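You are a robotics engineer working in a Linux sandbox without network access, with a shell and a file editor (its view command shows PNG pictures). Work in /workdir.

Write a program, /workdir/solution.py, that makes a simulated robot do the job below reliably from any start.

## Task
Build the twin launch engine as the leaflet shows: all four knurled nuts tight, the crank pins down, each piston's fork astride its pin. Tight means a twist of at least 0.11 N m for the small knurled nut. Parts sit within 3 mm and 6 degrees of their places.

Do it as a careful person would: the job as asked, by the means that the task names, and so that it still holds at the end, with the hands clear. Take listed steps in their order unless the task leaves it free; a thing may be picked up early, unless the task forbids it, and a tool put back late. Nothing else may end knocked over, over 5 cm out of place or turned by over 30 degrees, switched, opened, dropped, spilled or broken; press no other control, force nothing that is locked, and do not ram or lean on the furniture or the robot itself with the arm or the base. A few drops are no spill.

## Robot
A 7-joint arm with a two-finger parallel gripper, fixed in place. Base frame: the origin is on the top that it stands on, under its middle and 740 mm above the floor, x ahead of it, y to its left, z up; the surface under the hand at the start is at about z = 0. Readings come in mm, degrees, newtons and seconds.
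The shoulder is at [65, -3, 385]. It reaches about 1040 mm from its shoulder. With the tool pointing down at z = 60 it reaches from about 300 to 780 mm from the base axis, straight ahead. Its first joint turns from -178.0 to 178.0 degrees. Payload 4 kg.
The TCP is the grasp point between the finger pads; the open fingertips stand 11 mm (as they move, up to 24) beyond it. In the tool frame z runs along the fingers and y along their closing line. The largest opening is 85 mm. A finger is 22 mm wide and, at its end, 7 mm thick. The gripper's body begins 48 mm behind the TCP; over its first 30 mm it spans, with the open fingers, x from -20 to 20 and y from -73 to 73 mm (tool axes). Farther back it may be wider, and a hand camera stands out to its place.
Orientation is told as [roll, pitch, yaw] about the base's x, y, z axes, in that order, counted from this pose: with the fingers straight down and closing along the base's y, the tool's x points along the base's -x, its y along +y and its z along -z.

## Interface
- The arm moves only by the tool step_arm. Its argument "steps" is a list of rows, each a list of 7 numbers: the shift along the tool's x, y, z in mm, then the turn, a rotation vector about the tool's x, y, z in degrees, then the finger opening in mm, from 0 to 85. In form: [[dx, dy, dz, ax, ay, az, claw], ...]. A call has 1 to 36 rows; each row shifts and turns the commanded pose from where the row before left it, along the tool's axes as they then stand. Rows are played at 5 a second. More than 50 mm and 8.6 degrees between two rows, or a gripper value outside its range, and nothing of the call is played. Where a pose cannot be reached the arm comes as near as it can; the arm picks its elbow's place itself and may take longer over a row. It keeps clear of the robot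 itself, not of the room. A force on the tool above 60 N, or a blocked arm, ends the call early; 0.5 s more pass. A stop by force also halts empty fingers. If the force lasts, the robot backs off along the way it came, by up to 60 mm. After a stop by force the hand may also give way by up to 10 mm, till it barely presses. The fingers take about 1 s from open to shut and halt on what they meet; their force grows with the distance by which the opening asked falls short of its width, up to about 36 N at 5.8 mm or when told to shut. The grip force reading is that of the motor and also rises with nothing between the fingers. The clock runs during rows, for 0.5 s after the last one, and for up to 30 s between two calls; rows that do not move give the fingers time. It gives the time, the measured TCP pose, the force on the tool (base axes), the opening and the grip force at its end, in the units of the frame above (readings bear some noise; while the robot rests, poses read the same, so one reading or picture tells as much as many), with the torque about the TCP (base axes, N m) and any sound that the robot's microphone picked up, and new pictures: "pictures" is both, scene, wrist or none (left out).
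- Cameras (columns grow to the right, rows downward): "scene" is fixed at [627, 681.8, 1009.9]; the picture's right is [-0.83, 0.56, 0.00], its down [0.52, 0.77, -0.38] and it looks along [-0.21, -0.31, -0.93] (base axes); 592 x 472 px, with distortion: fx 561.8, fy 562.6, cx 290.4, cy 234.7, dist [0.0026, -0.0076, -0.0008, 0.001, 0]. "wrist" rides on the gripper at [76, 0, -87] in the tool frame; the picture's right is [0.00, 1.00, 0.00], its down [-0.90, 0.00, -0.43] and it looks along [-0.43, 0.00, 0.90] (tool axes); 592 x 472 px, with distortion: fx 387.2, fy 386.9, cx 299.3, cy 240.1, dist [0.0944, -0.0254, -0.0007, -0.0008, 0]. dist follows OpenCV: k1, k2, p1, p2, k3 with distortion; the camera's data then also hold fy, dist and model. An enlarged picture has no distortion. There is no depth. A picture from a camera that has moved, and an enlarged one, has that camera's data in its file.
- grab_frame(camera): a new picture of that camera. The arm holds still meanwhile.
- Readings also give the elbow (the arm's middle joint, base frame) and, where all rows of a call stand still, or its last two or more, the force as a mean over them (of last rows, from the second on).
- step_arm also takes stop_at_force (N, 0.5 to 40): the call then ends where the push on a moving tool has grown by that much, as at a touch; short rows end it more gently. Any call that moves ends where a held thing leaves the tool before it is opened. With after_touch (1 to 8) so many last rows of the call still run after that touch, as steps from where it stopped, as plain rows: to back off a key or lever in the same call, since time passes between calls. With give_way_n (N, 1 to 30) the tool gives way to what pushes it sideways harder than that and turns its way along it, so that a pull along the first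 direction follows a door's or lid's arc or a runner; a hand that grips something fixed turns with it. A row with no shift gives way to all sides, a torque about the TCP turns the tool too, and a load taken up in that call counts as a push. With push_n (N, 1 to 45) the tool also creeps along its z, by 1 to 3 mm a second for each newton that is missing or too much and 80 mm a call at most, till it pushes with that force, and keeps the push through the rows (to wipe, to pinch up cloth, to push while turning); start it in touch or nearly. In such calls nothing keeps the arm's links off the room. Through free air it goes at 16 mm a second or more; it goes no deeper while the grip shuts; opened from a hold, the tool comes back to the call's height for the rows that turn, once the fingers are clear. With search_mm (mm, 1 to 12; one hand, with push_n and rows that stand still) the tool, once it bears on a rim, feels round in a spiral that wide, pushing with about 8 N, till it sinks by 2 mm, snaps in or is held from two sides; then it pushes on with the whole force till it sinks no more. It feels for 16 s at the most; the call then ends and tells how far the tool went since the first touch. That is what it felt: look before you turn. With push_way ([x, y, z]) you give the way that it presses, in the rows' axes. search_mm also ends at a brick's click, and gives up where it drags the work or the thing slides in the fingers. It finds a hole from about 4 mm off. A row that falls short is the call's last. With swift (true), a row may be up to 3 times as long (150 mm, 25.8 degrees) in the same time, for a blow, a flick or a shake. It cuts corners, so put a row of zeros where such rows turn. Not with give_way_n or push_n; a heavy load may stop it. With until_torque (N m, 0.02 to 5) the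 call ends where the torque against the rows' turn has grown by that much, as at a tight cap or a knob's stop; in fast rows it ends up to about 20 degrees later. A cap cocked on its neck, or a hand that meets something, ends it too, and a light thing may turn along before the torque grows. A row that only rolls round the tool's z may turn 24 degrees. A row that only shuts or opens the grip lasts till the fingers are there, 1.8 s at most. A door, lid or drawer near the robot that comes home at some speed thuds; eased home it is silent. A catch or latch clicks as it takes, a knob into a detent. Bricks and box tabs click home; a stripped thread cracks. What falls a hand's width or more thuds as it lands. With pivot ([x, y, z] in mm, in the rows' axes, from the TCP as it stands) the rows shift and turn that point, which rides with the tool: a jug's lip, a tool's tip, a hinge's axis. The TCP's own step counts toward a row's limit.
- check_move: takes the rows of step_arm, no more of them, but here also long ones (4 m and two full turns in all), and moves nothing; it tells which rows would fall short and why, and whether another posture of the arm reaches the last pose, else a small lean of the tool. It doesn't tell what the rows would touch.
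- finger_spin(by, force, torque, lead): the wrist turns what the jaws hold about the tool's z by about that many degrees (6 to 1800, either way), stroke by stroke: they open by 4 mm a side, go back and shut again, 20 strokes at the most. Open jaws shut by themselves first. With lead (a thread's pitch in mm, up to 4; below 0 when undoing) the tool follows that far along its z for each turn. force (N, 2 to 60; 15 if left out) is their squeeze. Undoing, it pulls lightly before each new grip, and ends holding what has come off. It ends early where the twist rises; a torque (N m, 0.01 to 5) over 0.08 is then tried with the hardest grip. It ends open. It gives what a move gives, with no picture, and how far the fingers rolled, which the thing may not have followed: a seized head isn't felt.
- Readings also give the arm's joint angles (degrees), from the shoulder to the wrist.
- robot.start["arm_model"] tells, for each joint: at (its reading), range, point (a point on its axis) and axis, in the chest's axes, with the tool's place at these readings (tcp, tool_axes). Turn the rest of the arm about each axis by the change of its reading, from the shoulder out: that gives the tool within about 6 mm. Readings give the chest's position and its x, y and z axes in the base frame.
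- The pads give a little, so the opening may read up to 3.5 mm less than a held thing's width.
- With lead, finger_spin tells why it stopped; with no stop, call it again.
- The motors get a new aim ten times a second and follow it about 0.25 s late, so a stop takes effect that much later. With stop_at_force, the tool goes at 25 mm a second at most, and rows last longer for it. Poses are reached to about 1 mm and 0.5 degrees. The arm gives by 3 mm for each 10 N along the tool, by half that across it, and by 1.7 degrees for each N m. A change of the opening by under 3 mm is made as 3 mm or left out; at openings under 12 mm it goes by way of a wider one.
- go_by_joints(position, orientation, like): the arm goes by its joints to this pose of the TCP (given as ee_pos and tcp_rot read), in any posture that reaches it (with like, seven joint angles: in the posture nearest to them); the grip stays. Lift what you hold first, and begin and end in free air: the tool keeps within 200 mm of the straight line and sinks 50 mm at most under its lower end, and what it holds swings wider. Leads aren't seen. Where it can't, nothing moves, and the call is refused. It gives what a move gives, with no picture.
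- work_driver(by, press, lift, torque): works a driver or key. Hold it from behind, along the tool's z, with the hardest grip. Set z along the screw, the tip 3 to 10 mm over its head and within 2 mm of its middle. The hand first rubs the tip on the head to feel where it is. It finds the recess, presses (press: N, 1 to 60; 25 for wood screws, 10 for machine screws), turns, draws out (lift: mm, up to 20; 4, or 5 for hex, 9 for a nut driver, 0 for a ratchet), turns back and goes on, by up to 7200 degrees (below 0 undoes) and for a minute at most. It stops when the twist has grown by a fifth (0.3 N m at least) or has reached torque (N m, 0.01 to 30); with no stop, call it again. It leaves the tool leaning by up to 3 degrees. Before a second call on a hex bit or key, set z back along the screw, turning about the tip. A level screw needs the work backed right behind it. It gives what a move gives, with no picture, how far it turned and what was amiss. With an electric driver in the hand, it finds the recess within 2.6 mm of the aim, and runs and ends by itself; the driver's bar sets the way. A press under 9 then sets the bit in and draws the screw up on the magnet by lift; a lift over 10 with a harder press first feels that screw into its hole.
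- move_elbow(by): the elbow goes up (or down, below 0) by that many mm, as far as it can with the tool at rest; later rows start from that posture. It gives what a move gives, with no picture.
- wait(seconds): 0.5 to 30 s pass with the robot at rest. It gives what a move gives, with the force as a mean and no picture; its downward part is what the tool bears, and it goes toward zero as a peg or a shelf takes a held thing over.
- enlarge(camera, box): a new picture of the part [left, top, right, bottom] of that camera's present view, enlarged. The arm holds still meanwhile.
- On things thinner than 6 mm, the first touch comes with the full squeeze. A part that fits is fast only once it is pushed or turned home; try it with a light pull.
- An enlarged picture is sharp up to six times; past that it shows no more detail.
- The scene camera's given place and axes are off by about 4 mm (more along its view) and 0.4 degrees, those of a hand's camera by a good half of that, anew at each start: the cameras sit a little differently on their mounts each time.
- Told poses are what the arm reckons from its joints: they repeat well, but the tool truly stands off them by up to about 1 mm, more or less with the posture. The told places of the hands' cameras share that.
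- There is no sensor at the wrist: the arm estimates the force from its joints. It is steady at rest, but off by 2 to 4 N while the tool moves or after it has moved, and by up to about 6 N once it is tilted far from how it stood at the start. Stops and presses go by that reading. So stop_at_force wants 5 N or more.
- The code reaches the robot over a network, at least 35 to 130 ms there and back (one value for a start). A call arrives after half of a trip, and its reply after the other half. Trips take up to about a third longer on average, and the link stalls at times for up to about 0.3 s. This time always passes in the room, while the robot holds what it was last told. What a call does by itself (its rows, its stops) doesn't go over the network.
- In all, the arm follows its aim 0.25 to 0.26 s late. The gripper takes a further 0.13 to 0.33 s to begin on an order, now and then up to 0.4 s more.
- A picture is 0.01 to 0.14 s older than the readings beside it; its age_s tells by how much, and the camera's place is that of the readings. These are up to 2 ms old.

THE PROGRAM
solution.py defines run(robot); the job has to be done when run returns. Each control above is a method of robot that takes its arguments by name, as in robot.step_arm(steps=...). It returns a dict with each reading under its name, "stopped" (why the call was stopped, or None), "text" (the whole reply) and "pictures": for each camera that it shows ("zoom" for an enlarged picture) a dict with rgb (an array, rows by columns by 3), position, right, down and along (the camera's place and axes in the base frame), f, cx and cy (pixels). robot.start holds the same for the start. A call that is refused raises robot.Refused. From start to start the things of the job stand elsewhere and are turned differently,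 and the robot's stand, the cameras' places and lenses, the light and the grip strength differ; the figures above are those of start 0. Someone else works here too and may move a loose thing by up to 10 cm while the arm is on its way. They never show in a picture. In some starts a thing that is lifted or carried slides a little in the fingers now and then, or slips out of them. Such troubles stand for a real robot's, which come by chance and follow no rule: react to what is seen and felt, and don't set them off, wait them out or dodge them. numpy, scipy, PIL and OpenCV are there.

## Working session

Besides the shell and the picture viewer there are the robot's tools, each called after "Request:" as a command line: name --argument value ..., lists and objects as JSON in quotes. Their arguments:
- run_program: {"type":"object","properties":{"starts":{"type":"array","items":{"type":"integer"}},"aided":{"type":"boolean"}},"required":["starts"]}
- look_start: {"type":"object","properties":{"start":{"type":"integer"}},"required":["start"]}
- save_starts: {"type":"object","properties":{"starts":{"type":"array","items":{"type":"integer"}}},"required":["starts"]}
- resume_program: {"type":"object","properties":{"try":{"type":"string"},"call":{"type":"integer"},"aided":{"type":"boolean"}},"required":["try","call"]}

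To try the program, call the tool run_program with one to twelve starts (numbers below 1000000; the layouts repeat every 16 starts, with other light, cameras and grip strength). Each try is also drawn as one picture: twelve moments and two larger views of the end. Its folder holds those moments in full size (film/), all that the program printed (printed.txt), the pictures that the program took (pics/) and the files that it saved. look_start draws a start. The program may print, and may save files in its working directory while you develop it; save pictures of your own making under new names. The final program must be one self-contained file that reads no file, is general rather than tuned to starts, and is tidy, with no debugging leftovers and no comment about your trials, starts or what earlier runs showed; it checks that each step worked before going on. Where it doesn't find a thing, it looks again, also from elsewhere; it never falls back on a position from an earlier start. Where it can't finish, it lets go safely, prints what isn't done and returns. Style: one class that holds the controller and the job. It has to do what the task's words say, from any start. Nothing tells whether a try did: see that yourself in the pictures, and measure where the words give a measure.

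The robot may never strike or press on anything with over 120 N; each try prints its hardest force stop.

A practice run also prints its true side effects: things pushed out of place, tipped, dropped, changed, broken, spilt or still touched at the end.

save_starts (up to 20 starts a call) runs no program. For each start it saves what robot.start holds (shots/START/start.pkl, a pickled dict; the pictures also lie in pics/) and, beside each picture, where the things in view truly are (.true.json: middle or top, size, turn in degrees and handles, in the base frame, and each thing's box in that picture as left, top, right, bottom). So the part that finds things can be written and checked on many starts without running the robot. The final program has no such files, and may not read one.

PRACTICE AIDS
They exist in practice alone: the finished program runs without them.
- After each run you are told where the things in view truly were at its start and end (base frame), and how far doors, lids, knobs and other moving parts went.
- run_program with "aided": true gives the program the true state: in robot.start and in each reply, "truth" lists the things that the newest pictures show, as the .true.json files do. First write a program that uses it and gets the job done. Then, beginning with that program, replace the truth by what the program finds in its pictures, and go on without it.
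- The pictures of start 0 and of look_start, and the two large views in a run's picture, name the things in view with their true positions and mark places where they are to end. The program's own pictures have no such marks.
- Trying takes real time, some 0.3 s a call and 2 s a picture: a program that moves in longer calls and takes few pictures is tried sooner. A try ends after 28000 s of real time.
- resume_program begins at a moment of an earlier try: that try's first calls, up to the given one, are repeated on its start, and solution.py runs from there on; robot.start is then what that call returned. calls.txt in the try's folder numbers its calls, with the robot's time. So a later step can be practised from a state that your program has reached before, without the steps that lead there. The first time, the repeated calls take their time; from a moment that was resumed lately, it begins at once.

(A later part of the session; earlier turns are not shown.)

```bash
cd /workdir; ls; ls dev | head -80; wc -l src/*; cat dev/build.sh; cat dev/r_stage.py; cat dev/r4.py
```

```text
bak
dev
pics
runs
shots
solution.py
src
start0
base.py
build.sh
calib1.py
calib2.py
devtools.py
dims.py
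e1.py
e2.py
e3.py
ed.py
ex1.py
ex2.py
ex3.py
ex4.py
ex_blk.py
ex_eng.py
ex_post.py
ex_q.py
ex_ref.py
ex_ref2.py
ex_ref3.py
ex_wall.py
fake.py
geo.py
layouts.sh
m1.pkl
m2.pkl
meas.py
mont.py
near.py
ortho.py
ov.py
pfit.py
r1.py
r2.py
r3.py
r4.py
r_stage.py
shapes.py
show.sh
slips.py
sol.py
sum.sh
surv.py
t77.py
t77b.py
t77c.py
t81.py
t95.py
t95b.py
t_all.py
t_det.py
t_drop.py
t_flip.py
t_hand.py
t_leaf.py
t_lean.py
t_np.py
t_nutflip.py
t_plan.py
t_prof.py
t_ref.py
t_rest.py
t_sur.py
t_wall.py
t_wall2.py
t_way.py
t_wh.py
truthlib.py
   231 src/10_head.py
   164 src/20_models.py
   152 src/25_parts.py
   221 src/30_sight.py
   226 src/35_search.py
   272 src/50_arm.py
   216 src/60_find.py
   570 src/70_job.py
  2052 total
#!/bin/bash
# usage: build.sh [dev override file [state pickle]]
cd /workdir; cat src/*.py dev/devtools.py > dev/sol.py; cp dev/sol.py solution.py
if [ -n "$2" ]; then echo "_STATE = '$(base64 -w0 $2)'" >> solution.py; else echo "_STATE = None" >> solution.py; fi
if [ -n "$1" ]; then cat "$1" >> solution.py; fi


def run(robot):
    b = _builder(robot); seat = SEATS[b.done]
    t = b.pick_out(seat); b.fetch(t, seat)
    goals = [b.kit @ shift(-180, -68, 100) @ turn(Z, yaw) @ FINGERS_DOWN for yaw in (0, 90, 180, 270)]
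    goal = min((g for g in goals if b.posture(g)), key=lambda g: b.posture(g)[0])
    b.reach(shift(0, 0, 60) @ goal); b.move(goal, 4, stop_at_force=6)
    b.held = None; b.set_claw(21); b.move(shift(0, 0, 60) @ goal, 4); b.forget(t); b.last_seen = goal[:3, 3]
    for seat in SEATS[b.done:b.done + 6]:
        for k in range(12):
            log('== seat', seat.kind, seat.pose[:3, 3]); ok = b.attempt(b.step, seat); b.done += ok; _save(b)
            if ok: break
        else: break
    b.persist(2, b.stand_back)
    log('END', b.done)


def run(robot):
    b = _builder(robot)
    step, survey = b.step, b.survey
    def logged(seat):
        b.done = next(i for i, s in enumerate(SEATS) if s is seat)
        if b.done == 0 and not _os.path.exists('first'): open('first', 'w'); _save(b)
        log('== seat', seat.kind, seat.pose[:3, 3])
        try:
            ok = step(seat); b.done += ok
            return ok
        finally:
            _save(b)
    b.step = logged
    b.build()
    log('END', getattr(b, 'done', None))
```

```bash
cd /workdir; ls runs/055_start97 | head -50; dev/build.sh dev/r_stage.py runs/055_start97/state_0389.pkl; wc -c solution.py
```

```text
calls.txt
film
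film.png
first
log.txt
pics
printed.txt
solution.py
state_0051.pkl
state_0095.pkl
state_0133.pkl
state_0171.pkl
state_0241.pkl
state_0318.pkl
state_0389.pkl
state_0460.pkl
state_0503.pkl
state_0538.pkl
state_0573.pkl
state_0608.pkl
state_0643.pkl
state_0681.pkl
state_0718.pkl
state_0758.pkl
state_0802.pkl
state_0846.pkl
state_0883.pkl
state_0920.pkl
124989 solution.py
```

Request:
resume_program --try "055_start97" --call 389

```text
start 97: the program ran to its end; ended at 2434 s after 668 calls; force stops 0; side effects: lt pillar0 on the floor; picture: runs/056_start97/film.png
truly, at the start (base frame, mm): bright twin crank middle [560.0, 326.0, 30.0], turned 90.0 degrees; brass bearing keep middle [532.0, 8.0, 18.0], turned -175.0 degrees; brass bearing keep middle [495.0, 60.0, 18.0], turned 90.0 degrees; maroon disc wheel middle [606.0, 417.0, 48.0], turned -162.0 degrees; turned pillar middle [513.0, 122.0, 61.0], turned 90.0 degrees; turned pillar middle [463.0, 122.0, 61.0], turned 90.0 degrees; turned pillar middle [513.0, 169.0, 61.0], turned 90.0 degrees; turned pillar middle [463.0, 169.0, 61.0], turned 90.0 degrees; maroon cylinder platform middle [363.0, 63.0, 24.0], turned 90.0 degrees; lagged cylinder middle [555.0, 568.0, 38.0], turned 90.0 degrees; fork-ended piston middle [370.0, 520.0, 87.0], turned 90.0 degrees; brass gland head middle [450.0, 534.0, 23.0], turned 71.0 degrees; lagged cylinder middle [364.0, 658.0, 38.0], turned -148.0 degrees; fork-ended piston middle [370.0, 610.0, 87.0], turned 90.0 degrees; brass gland head middle [533.0, 707.0, 13.0], turned 56.0 degrees; small knurled nut middle [590.0, 208.0, 18.0], turned 87.0 degrees
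truly, at the end (base frame, mm): bright twin crank middle [420.0, 338.0, 62.0], turned 90.0 degrees; brass bearing keep middle [420.0, 387.0, 72.0], turned -90.0 degrees; brass bearing keep middle [420.0, 263.0, 72.0], turned 90.0 degrees; maroon disc wheel middle [420.0, 416.0, 65.0], turned -90.0 degrees; turned pillar middle [824.0, 305.0, -734.0], turned -60.0 degrees; turned pillar middle [440.0, 368.0, 85.0], turned -129.0 degrees; turned pillar middle [440.0, 282.0, 85.0], turned 67.0 degrees; turned pillar middle [398.0, 282.0, 85.0], turned -177.0 degrees; maroon cylinder platform middle [363.0, 63.0, 24.0], turned 90.0 degrees; lagged cylinder middle [555.0, 568.0, 38.0], turned 90.0 degrees; fork-ended piston middle [370.0, 520.0, 87.0], turned 90.0 degrees; brass gland head middle [450.0, 534.0, 23.0], turned 71.0 degrees; lagged cylinder middle [364.0, 658.0, 38.0], turned -149.0 degrees; fork-ended piston middle [370.0, 610.0, 87.0], turned 90.0 degrees; brass gland head middle [533.0, 708.0, 13.0], turned 56.0 degrees; small knurled nut middle [441.0, 263.0, 84.0], turned 82.0 degrees
```

```bash
cd /workdir; cat dev/show.sh; cut -c1-200 runs/056_start97/log.txt | head -150
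```

```text
#!/bin/bash
# show.sh RUN [from call] [to call] [width]
sed -e 's/the force on the tool changed by as much as was asked.*/FORCE/' -e 's/the twist at the wrist rose to the torque asked for/TWIST/' "$1/log.txt" | grep -v -e '! step_arm stopped in row [0-9]*: FORCE' -e '   measure (' -e '   level ' -e 'stops so far: [0-9]*, the hardest at [0-9]* N$' -e refused -e ' found [a-z]* \[' | awk -F'|' -v a=${2:-0} -v b=${3:-99999} '$1>=a && $1<=b' | sed -e 's/|[0-9]* / /' | uniq -f1 | cut -c1-${4:-150}
401|537   measure (0.61 0.38 0.61 0.61 0.61 0.61)
401|538 inspect nut 2 [-383.7 -144.0 6.20] 0.00 0.62 0.97 (1.03 1.95)
401|538 plan (1.49 True 16.90 28.90 0.00)
407|544   pre 0.60 1.00 [-0.44 0.11 0.00]
409|545   closed 16.80 16.90 22.70
412|548   hand 16.80 0.60 0.85 (0 0 0) [-0.03 0.35 -0.15] [0.02 0.18 -0.00]
417|553 == seat nut [62.0 21.0 83.7]
434|565 found nut [-180.2 -67.3 18.40] 0.66 0.64 0.98
444|574   measure (0.48 0.28 0.47 0.47 0.47 0.48)
444|574 inspect nut 2 [-179.9 -67.4 18.44] 0.00 0.47 1.00 (0.28 0.66)
444|609 plan None
444|609 TROUBLE the nut cannot be gripped where it lies
444|609 == seat nut [62.0 21.0 83.7]
455|624   measure (0.47 0.29 0.47 0.47 0.47 0.47)
455|624 inspect nut 2 [-180.0 -67.4 18.28] 0.00 0.47 1.00 (0.18 0.00)
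455|656 plan None
462|666   measure (0.59)
462|666 inspect pillar 2 [-202.8 -42.5 60.8] 0.00 0.60 1.00 (0.62 0.02)
466|670   pre 0.52 1.00 [-0.08 0.06 0.00]
468|672   closed 11.60 12 22.50
471|673   hand 11.60 0.57 1.00 (0 0 0) [0.71 0.30 -1.16] [0.12 -0.22 -0.07]
471|674   park [-319.8 -31.6 36.2] 84.78
472|675    ! refused go_by_joints it found no way there; nothing moved
472|675   ref 4 [14.00 47.0 -1.00 71.0 -2.00 91.0 -4.00] [-39.0 36.0 -0.00 127.0 110.0 -60.0 -20.00]
473|677    ! refused go_by_joints it found no way there; nothing moved
473|677   ref 3 [-12.00 42.0 -0.00 99.0 54.0 16.00 -12.00] [-39.0 36.0 -0.00 127.0 110.0 -60.0 -20.00]
478|683   hand 11.60 0.62 1.00 (0 0 0) [-1.02 -0.05 1.77] [0.01 1.38 -0.01]
482|685 == seat nut [62.0 21.0 83.7]
493|694   measure (0.46 0.28 0.46 0.46 0.46 0.46 0.46 0.46 0.46 0.46 0.46 0.46 0.26)
493|694 inspect nut 2 [-180.0 -67.4 18.31] 0.00 0.46 1.00 (0.05 0.00)
493|714 plan (7.80 True 16.90 23.90 45.00)
499|724   pre 0.51 1.00 [-0.18 -0.32 -0.00]
501|725   closed 16.80 16.90 22.70
504|728   hand 16.80 0.41 1.00 (5 10 20) [0.07 0.30 0.16] [0.06 0.81 0.06]
509|736   hand 16.80 0.49 1.00 (0 0 0) [0.30 0.08 -0.37] [0.03 -0.59 0.03]
510|736   guide 0.46 750.60 [0.03 -0.41 -0.00]
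513|738   hand 16.80 0.54 1.00 (0 0 0) [-0.11 0.01 0.17] [0.02 0.11 0.02]
514|738   guide 0.47 761.47 [0.15 -0.72 0.00]
518|743    ! step_arm stopped in row 5: the force on the tool changed by as much as was asked; the commanded pose now lies on the row's line, as far along as the tool got
518|743   stop [0.13 -0.02 -0.18] (-1.80 0.60 0.10)
518|743   home nut 0.22 [0.13 -0.02 -0.18] (-1.80 0.60 0.10)
523|745   guide 0.48 877.26 [0.24 -0.41 0.00]
523|745   sits 0.55 1.00 [-0.14 -0.06 -0.04] 0.16 1.22 0.55 0.55 102.86
529|749   nut 0.55 6.07 [0.10 0.93 41.2] (-0.50 -1.20 -0.20)
533|760   nut 0.58 5.30 [-0.14 0.24 23.4] (-0.50 -0.20 0.10)
537|771   nut 0.58 4.40 [0.05 0.22 23.3] (0.40 -0.50 0.60)
541|783   nut 0.57 3.55 [0.07 0.43 23.1] (-0.60 -1.60 -0.20)
545|795   nut 0.58 2.70 [0.05 -0.02 23.3] (-0.20 -0.70 -0.40)
549|808   nut 0.58 2.20 [0.07 -0.57 23.0] (0.80 -1.70 -1.20)
551|828    ! finger_spin fingers rolled: 240.0 | strokes: 3 | stopped: the twist at the wrist rose to the torque asked for
554|834   nut 0.58 1.68 [0.64 0.44 23.8] (-0.60 -0.20 -0.30)
555|834 == seat wheel [90.8 0.00 66.0]
562|839   measure (0.55 0.55 0.55 0.55 0.11 0.08)
562|840 inspect wheel 2 [91.6 -186.5 48.2] 89.99 0.55 1.00 (0.78 0.22)
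562|840 plan (0.76 True 71.80 83.80 0.18)
566|843   pre 0.58 0.80 [0.27 -0.17 0.00]
568|846   closed 71.20 71.80 23.10
571|848   hand 71.20 0.70 0.74 (0 0 0) [-0.15 0.38 -0.68] [0.00 0.09 0.00]
576|853   hand 71.20 0.63 0.67 (0 0 0) [-0.03 -0.00 -0.02] [0.00 -0.08 0.02]
577|854   guide 0.52 97.42 [-1.20 0.06 -0.00]
580|856   hand 71.20 0.64 0.67 (0 0 0) [-0.00 -0.00 0.01] [0.00 0.04 0.00]
581|856   guide 0.46 281.46 [-0.62 -0.03 0.00]
585|863   home wheel 1.88 [1.88 -0.10 -1.12] (1.40 6.40 -2.50)
590|867   guide 0.43 800.70 [0.54 -0.21 0.00]
590|867   sits 0.61 0.68 [0.07 0.50 0.90] 1.04 0.10 0.61 0.61 626.37
597|874   crank 0.51 -0.42 -2.12
597|874 == seat pillar [-43.0 -21.0 84.8]
604|878   measure (0.55)
604|878 inspect pillar 2 [-155.8 -42.3 60.5] 0.00 0.54 1.00 (0.78 0.02)
604|879 plan (0.68 True 12 24 0.00)
608|881   pre 0.55 1.00 [-0.09 0.02 0.00]
610|883   closed 12.00 12 22.50
613|885   hand 12.00 0.57 1.00 (0 0 0) [0.29 0.22 -0.13] [0.31 0.37 -0.00]
615|887    ! go_by_joints heard: thud | stopped: the held thing left the tool; the commanded pose is now the measured one
615|887   slip 0.00 17.30 [-118.0 -38.1 163.4]
615|887 TROUBLE the pillar slipped out of the fingers
615|887 == seat pillar [-43.0 -21.0 84.8]
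632|902 found pillar [-193.0 34.8 19.08] 89.91 0.54 1.00
639|908   measure (0.60)
639|908 inspect pillar 2 [-155.8 -92.5 60.7] 0.01 0.59 1.00 (0.61 0.02)
639|908 plan (0.55 True 12 24 0.01)
643|911   pre 0.60 1.00 [-0.01 -0.24 0.00]
645|913   closed 12.00 12 22.70
648|915   hand 12.00 0.63 1.00 (0 0 0) [-0.38 0.27 -0.65] [0.25 0.19 -0.00]
653|920   hand 12.00 0.67 0.86 (0 0 0) [0.72 0.05 0.36] [-0.06 -0.27 -0.00]
654|920   guide 0.49 1172.59 [0.43 0.38 -0.00]
657|921   hand 12.00 0.67 0.80 (0 0 0) [0.18 0.01 -0.31] [0.01 -0.12 0.00]
658|922   guide 0.50 1140.98 [0.20 0.59 0.00]
662|927    ! step_arm stopped in row 6: the force on the tool changed by as much as was asked; the commanded pose now lies on the row's line, as far along as the tool got
662|927   stop [0.73 0.25 -1.53] (-0.40 -0.80 0.40)
663|928   home pillar 1.53 [0.29 -0.00 -1.53] (0.20 -1.50 8.00)
668|931   guide 0.44 1335.42 [-0.11 0.61 -0.00]
668|931   sits 0.69 0.72 [0.82 0.36 2.17] 2.34 0.35 0.69 0.69 153.04
668|931 == seat pillar [-43.0 21.0 84.8]
675|935   measure (0.54)
675|935 inspect pillar 2 [-192.5 34.9 18.70] 90.00 0.53 1.00 (0.60 0.09)
675|943 plan (9.18 True 12 24 30.00)
682|948   pre 0.53 1.00 [-0.25 1.02 0.00]
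684|950   closed 11.60 12 22.70
687|952   hand 11.60 0.57 1.00 (0 0 0) [0.68 -0.02 -0.38] [0.33 -0.06 0.58]
688|953    ! refused go_by_joints it found no way there; nothing moved
688|953   ref 4 [48.0 18.00 -8.00 130.0 50.0 44.0 50.0] [-0.00 43.0 -0.00 114.0 116.0 -68.0 -24.0]
688|953    ! refused go_by_joints it found no way there; nothing moved
688|953   ref 3 [48.0 18.00 -8.00 130.0 50.0 44.0 50.0] [24.0 30.0 -4.00 122.0 83.0 -12.00 13.00]
694|959   hand 11.60 0.60 0.81 (0 0 0) [0.30 0.05 -0.67] [-0.02 -0.01 -0.04]
695|960   guide 0.46 487.59 [-0.17 0.03 0.00]
698|961   hand 11.60 0.61 0.77 (0 0 0) [0.10 -0.02 0.04] [0.01 0.15 0.02]
699|962   guide 0.45 484.31 [-0.06 0.09 -0.00]
703|965    ! step_arm stopped in row 6: the force on the tool changed by as much as was asked; the commanded pose now lies on the row's line, as far along as the tool got
703|965   stop [0.75 0.11 -0.91] (-1.40 0.10 1.40)
704|967   home pillar 1.20 [1.53 -0.04 0.24] (-2.20 -1.40 9.70)
709|970   guide 0.41 500.34 [0.62 -0.26 -0.00]
709|971   sits 0.64 0.84 [-0.21 -1.62 0.88] 1.86 0.87 0.64 0.63 132.39
709|971 == seat pillar [43.0 -21.0 84.8]
717|976   measure (0.60)
717|977 inspect pillar 2 [-202.8 -92.4 60.9] 0.00 0.60 1.00 (0.82 0.02)
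717|977 plan (0.52 True 12 24 0.00)
721|979   pre 0.57 1.00 [-0.04 -0.32 0.00]
723|981   closed 12.00 12 22.60
726|983   hand 12.00 0.63 1.00 (0 0 0) [-0.13 0.35 0.56] [0.04 0.47 -0.00]
728|985    ! go_by_joints heard: thud | stopped: the held thing left the tool; the commanded pose is now the measured one
728|985   slip 0.00 18.70 [-34.9 -59.7 163.1]
728|985 TROUBLE the pillar slipped out of the fingers
728|985 == seat pillar [43.0 -21.0 84.8]
729|985    ! step_arm heard: thud
745|998 found pillar [130.9 -208.2 5.12] 88.99 0.57 0.92
753|1003   measure (0.04 0.17 0.26 0.25 0.11 0.16 0.05 0.20 0.21 0.26 0.18 0.19)
753|1003 inspect pillar 2 [123.9 -217.5 -2.62] 90.00 0.27 0.98 (13.99 1.41)
753|1003 TROUBLE the pillar is no longer where it was
753|1003 == seat pillar [43.0 -21.0 84.8]
800|1039 found pillar [69.8 172.8 7.77] 89.58 0.35 1.00
807|1046   measure (0.23 0.16 0.32 0.36 0.20 0.32 0.21 0.32 0.36 0.20 0.32 0.18)
807|1046 inspect pillar 2 [67.7 178.8 4.68] 90.00 0.38 0.99 (7.03 0.45)
807|1062 plan None
807|1062 TROUBLE the pillar cannot be gripped where it lies
807|1062 == seat pillar [43.0 -21.0 84.8]
816|1071   measure (0.44 0.44 0.44 0.44 0.44 0.21 0.17 0.38 0.44 0.44 0.44 0.37)
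816|1071 inspect pillar 2 [-280.1 -54.1 15.46] 88.26 0.44 1.00 (6.61 2.10)
816|1079 plan (11.43 True 12 24 13.79)
820|1083   pre 0.35 1.00 [0.57 1.82 0.00]
822|1084   closed 12.00 12 23.10
825|1086   hand 12.00 0.54 1.00 (0 0 0) [-0.76 0.12 -1.73] [0.10 -2.49 0.44]
826|1088    ! refused go_by_joints it found no way there; nothing moved
826|1088   ref 4 [23.0 27.0 43.0 113.0 -40.0 55.0 -78.0] [13.00 70.0 -0.00 63.0 -58.0 104.0 141.0]
827|1090    ! go_by_joints heard: thud | stopped: the held thing left the tool; the commanded pose is now the measured one
827|1090   slip 0.00 18.50 [-159.9 -45.5 202.8]
827|1090 TROUBLE the pillar slipped out of the fingers
827|1090 == seat pillar [43.0 -21.0 84.8]
844|1103 found pillar [-140.5 -75.2 18.72] 89.94 0.47 1.00
851|1108   measure (0.55)
```

View /workdir/runs/056_start97/film.png

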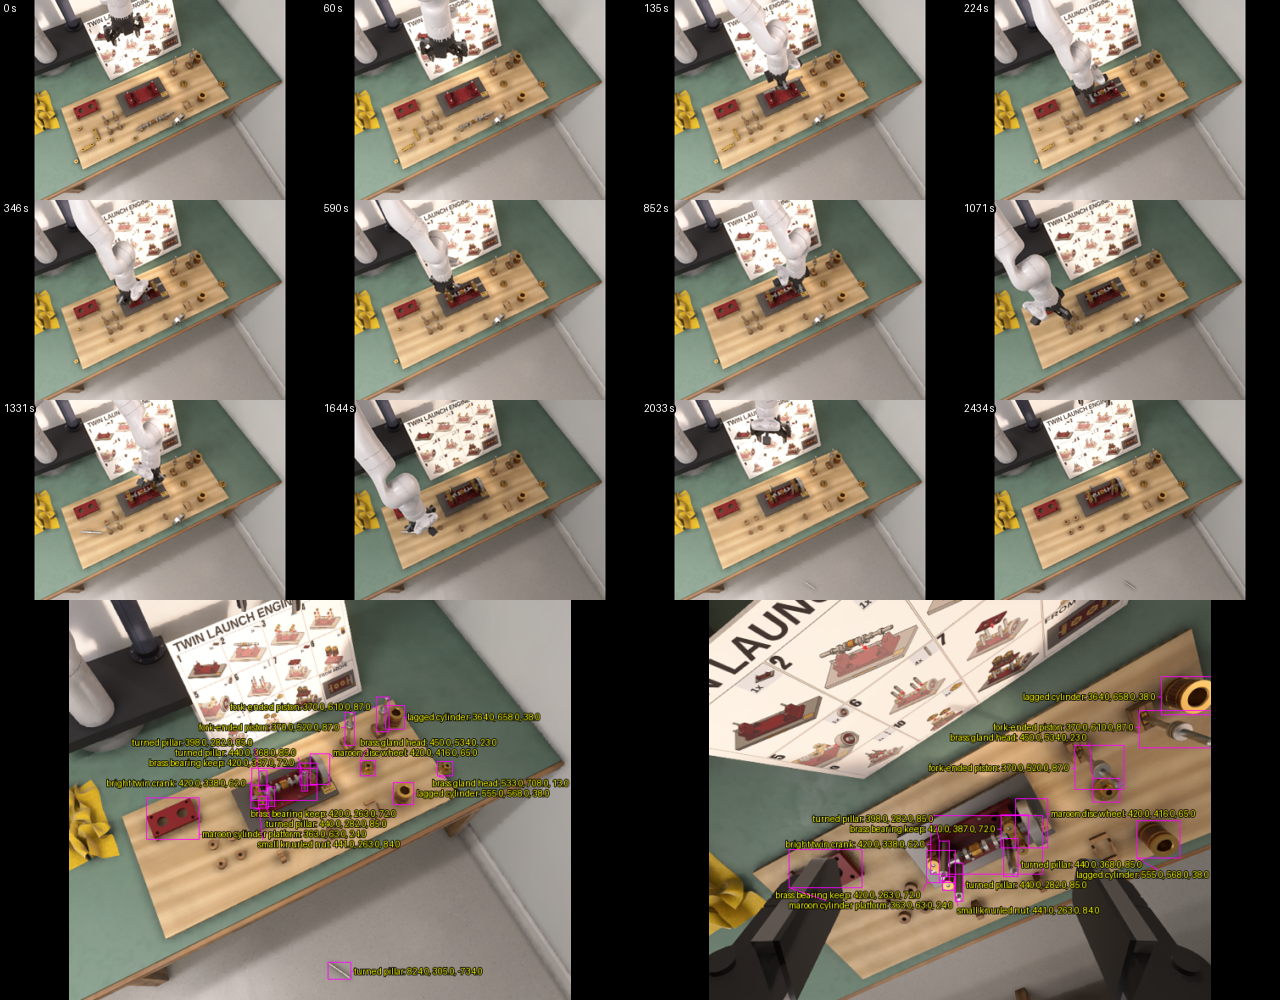

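```bash
cd /workdir; dev/show.sh runs/056_start97 840 2000 170 | head -70; grep -c slip runs/055_start97/log.txt; cat dev/slips.py
```

```text
851 inspect pillar 2 [-141.0 -75.5 18.52] 90.00 0.55 1.00 (0.58 0.09)
851 plan (7.91 True 12 24 30.50)
855   pre 0.42 1.00 [0.45 0.66 0.00]
857   closed 12.00 12 22.80
860   hand 12.00 0.58 1.00 (0 0 0) [0.31 0.17 -0.97] [0.19 0.13 0.33]
861   ref 4 [34.0 50.0 0.00 49.0 15.00 108.0 41.0] [76.0 29.0 -0.00 117.0 -98.0 -58.0 41.0]
862   ref 3 [53.0 39.0 -3.00 83.0 -38.0 24.0 39.0] [76.0 29.0 -0.00 117.0 -98.0 -58.0 41.0]
867   hand 12.00 0.58 0.75 (0 0 0) [0.11 0.07 0.07] [-0.04 0.11 -0.06]
868   guide 0.51 285.52 [0.65 1.30 0.00]
871   hand 12.00 0.58 0.68 (0 0 0) [0.14 -0.01 -0.21] [0.00 0.06 0.00]
872   guide 0.53 287.30 [0.51 0.95 0.00]
876   stop [1.18 -0.57 -0.23] (0.20 -1.10 -1.50)
877   home pillar 1.23 [1.22 -0.27 -0.37] (-0.30 -0.40 6.40)
880    ! wait the forearm leant on something, up to 5 N
882   guide 0.51 436.36 [0.76 0.96 0.00]
882   sits 0.61 0.60 [0.13 -0.19 0.16] 0.29 0.23 0.61 0.61 161.26
882 == seat pillar [43.0 21.0 84.8]
883    ! step_arm the forearm leant on something, up to 5 N
893 inspect pillar 2 [64.8 176.9 4.12] 90.00 0.46 0.99 (3.47 0.72)
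893 plan None
893 TROUBLE the pillar cannot be gripped where it lies
893 == seat pillar [43.0 21.0 84.8]
900 inspect pillar 2 [64.5 177.9 8.03] 90.00 0.41 0.99 (4.06 0.05)
900 plan None
900 TROUBLE the pillar cannot be gripped where it lies
900 == seat pillar [43.0 21.0 84.8]
924 inspect pillar 2 [65.3 178.0 3.80] 90.00 0.48 1.00 (3.16 0.06)
924 plan None
924 TROUBLE the pillar cannot be gripped where it lies
924 == seat pillar [43.0 21.0 84.8]
933 inspect pillar 2 [58.4 178.4 5.79] 89.87 0.47 1.00 (7.20 0.13)
933 plan None
933 TROUBLE the pillar cannot be gripped where it lies
933 == seat pillar [43.0 21.0 84.8]
942 inspect pillar 2 [57.7 178.4 6.17] 90.00 0.41 0.99 (0.79 0.13)
942 plan None
942 TROUBLE the pillar cannot be gripped where it lies
942 == seat pillar [43.0 21.0 84.8]
966 inspect pillar 2 [64.6 181.3 11.05] 90.00 0.46 1.00 (3.44 0.43)
966 plan None
966 TROUBLE the pillar cannot be gripped where it lies
966 == seat pillar [43.0 21.0 84.8]
973 inspect pillar 2 [59.3 178.7 6.77] 90.00 0.41 0.99 (7.29 0.03)
973 plan None
973 TROUBLE the pillar cannot be gripped where it lies
973 == seat pillar [43.0 21.0 84.8]
980 inspect pillar 2 [58.7 179.2 5.76] 90.00 0.42 0.99 (1.28 0.01)
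980 plan None
980 TROUBLE the pillar cannot be gripped where it lies
980 == seat pillar [43.0 21.0 84.8]
1006 inspect pillar 2 [62.5 179.9 -0.94] 90.00 0.56 1.00 (16.67 2.29)
1006 TROUBLE the pillar is no longer where it was
1006 == seat pillar [43.0 21.0 84.8]
1030 inspect pillar 2 [82.5 179.7 3.69] 90.00 0.48 0.98 (4.54 0.11)
1030 plan None
1030 TROUBLE the pillar cannot be gripped where it lies
1030 == seat pillar [43.0 21.0 84.8]
1040 inspect pillar 2 [77.5 179.6 5.48] 89.83 0.48 1.00 (5.31 0.17)
1040 plan None
1040 TROUBLE the pillar cannot be gripped where it lies
1040 == seat pillar [43.0 21.0 84.8]
1049 inspect pillar 2 [77.8 179.6 5.29] 89.84 0.48 0.99 (0.34 0.03)
1049 plan None
1049 TROUBLE the pillar cannot be gripped where it lies
1050 END 11
0
import glob,re,sys
for f in sorted(glob.glob('/workdir/runs/0[2-9]*_start*/log.txt')):
    L=open(f,errors='ignore').read().split('\n'); run=f.split('/')[-2]
    if run[:3]<sys.argv[1] or not L[0].split('|')[0].isdigit() or int(L[0].split('|')[0])>100: continue
    for i,l in enumerate(L):
        m=re.search(r'slip \S+ \S+ (\[.*\])',l)
        if m and i+1<len(L):
            k=re.search(r'the (\w+) slipped',L[i+1]); k=k and k.group(1)
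            if any('slip ' in x for x in L[max(0,i-14):i]) and k=='nut' and '101' in run: continue
            found=next((x for x in L[i:i+40] if f'found {k}' in x),''); 
            print(run,k,m.group(1),'->',re.sub(r'.*found \w+ ','',found)[:34])
```

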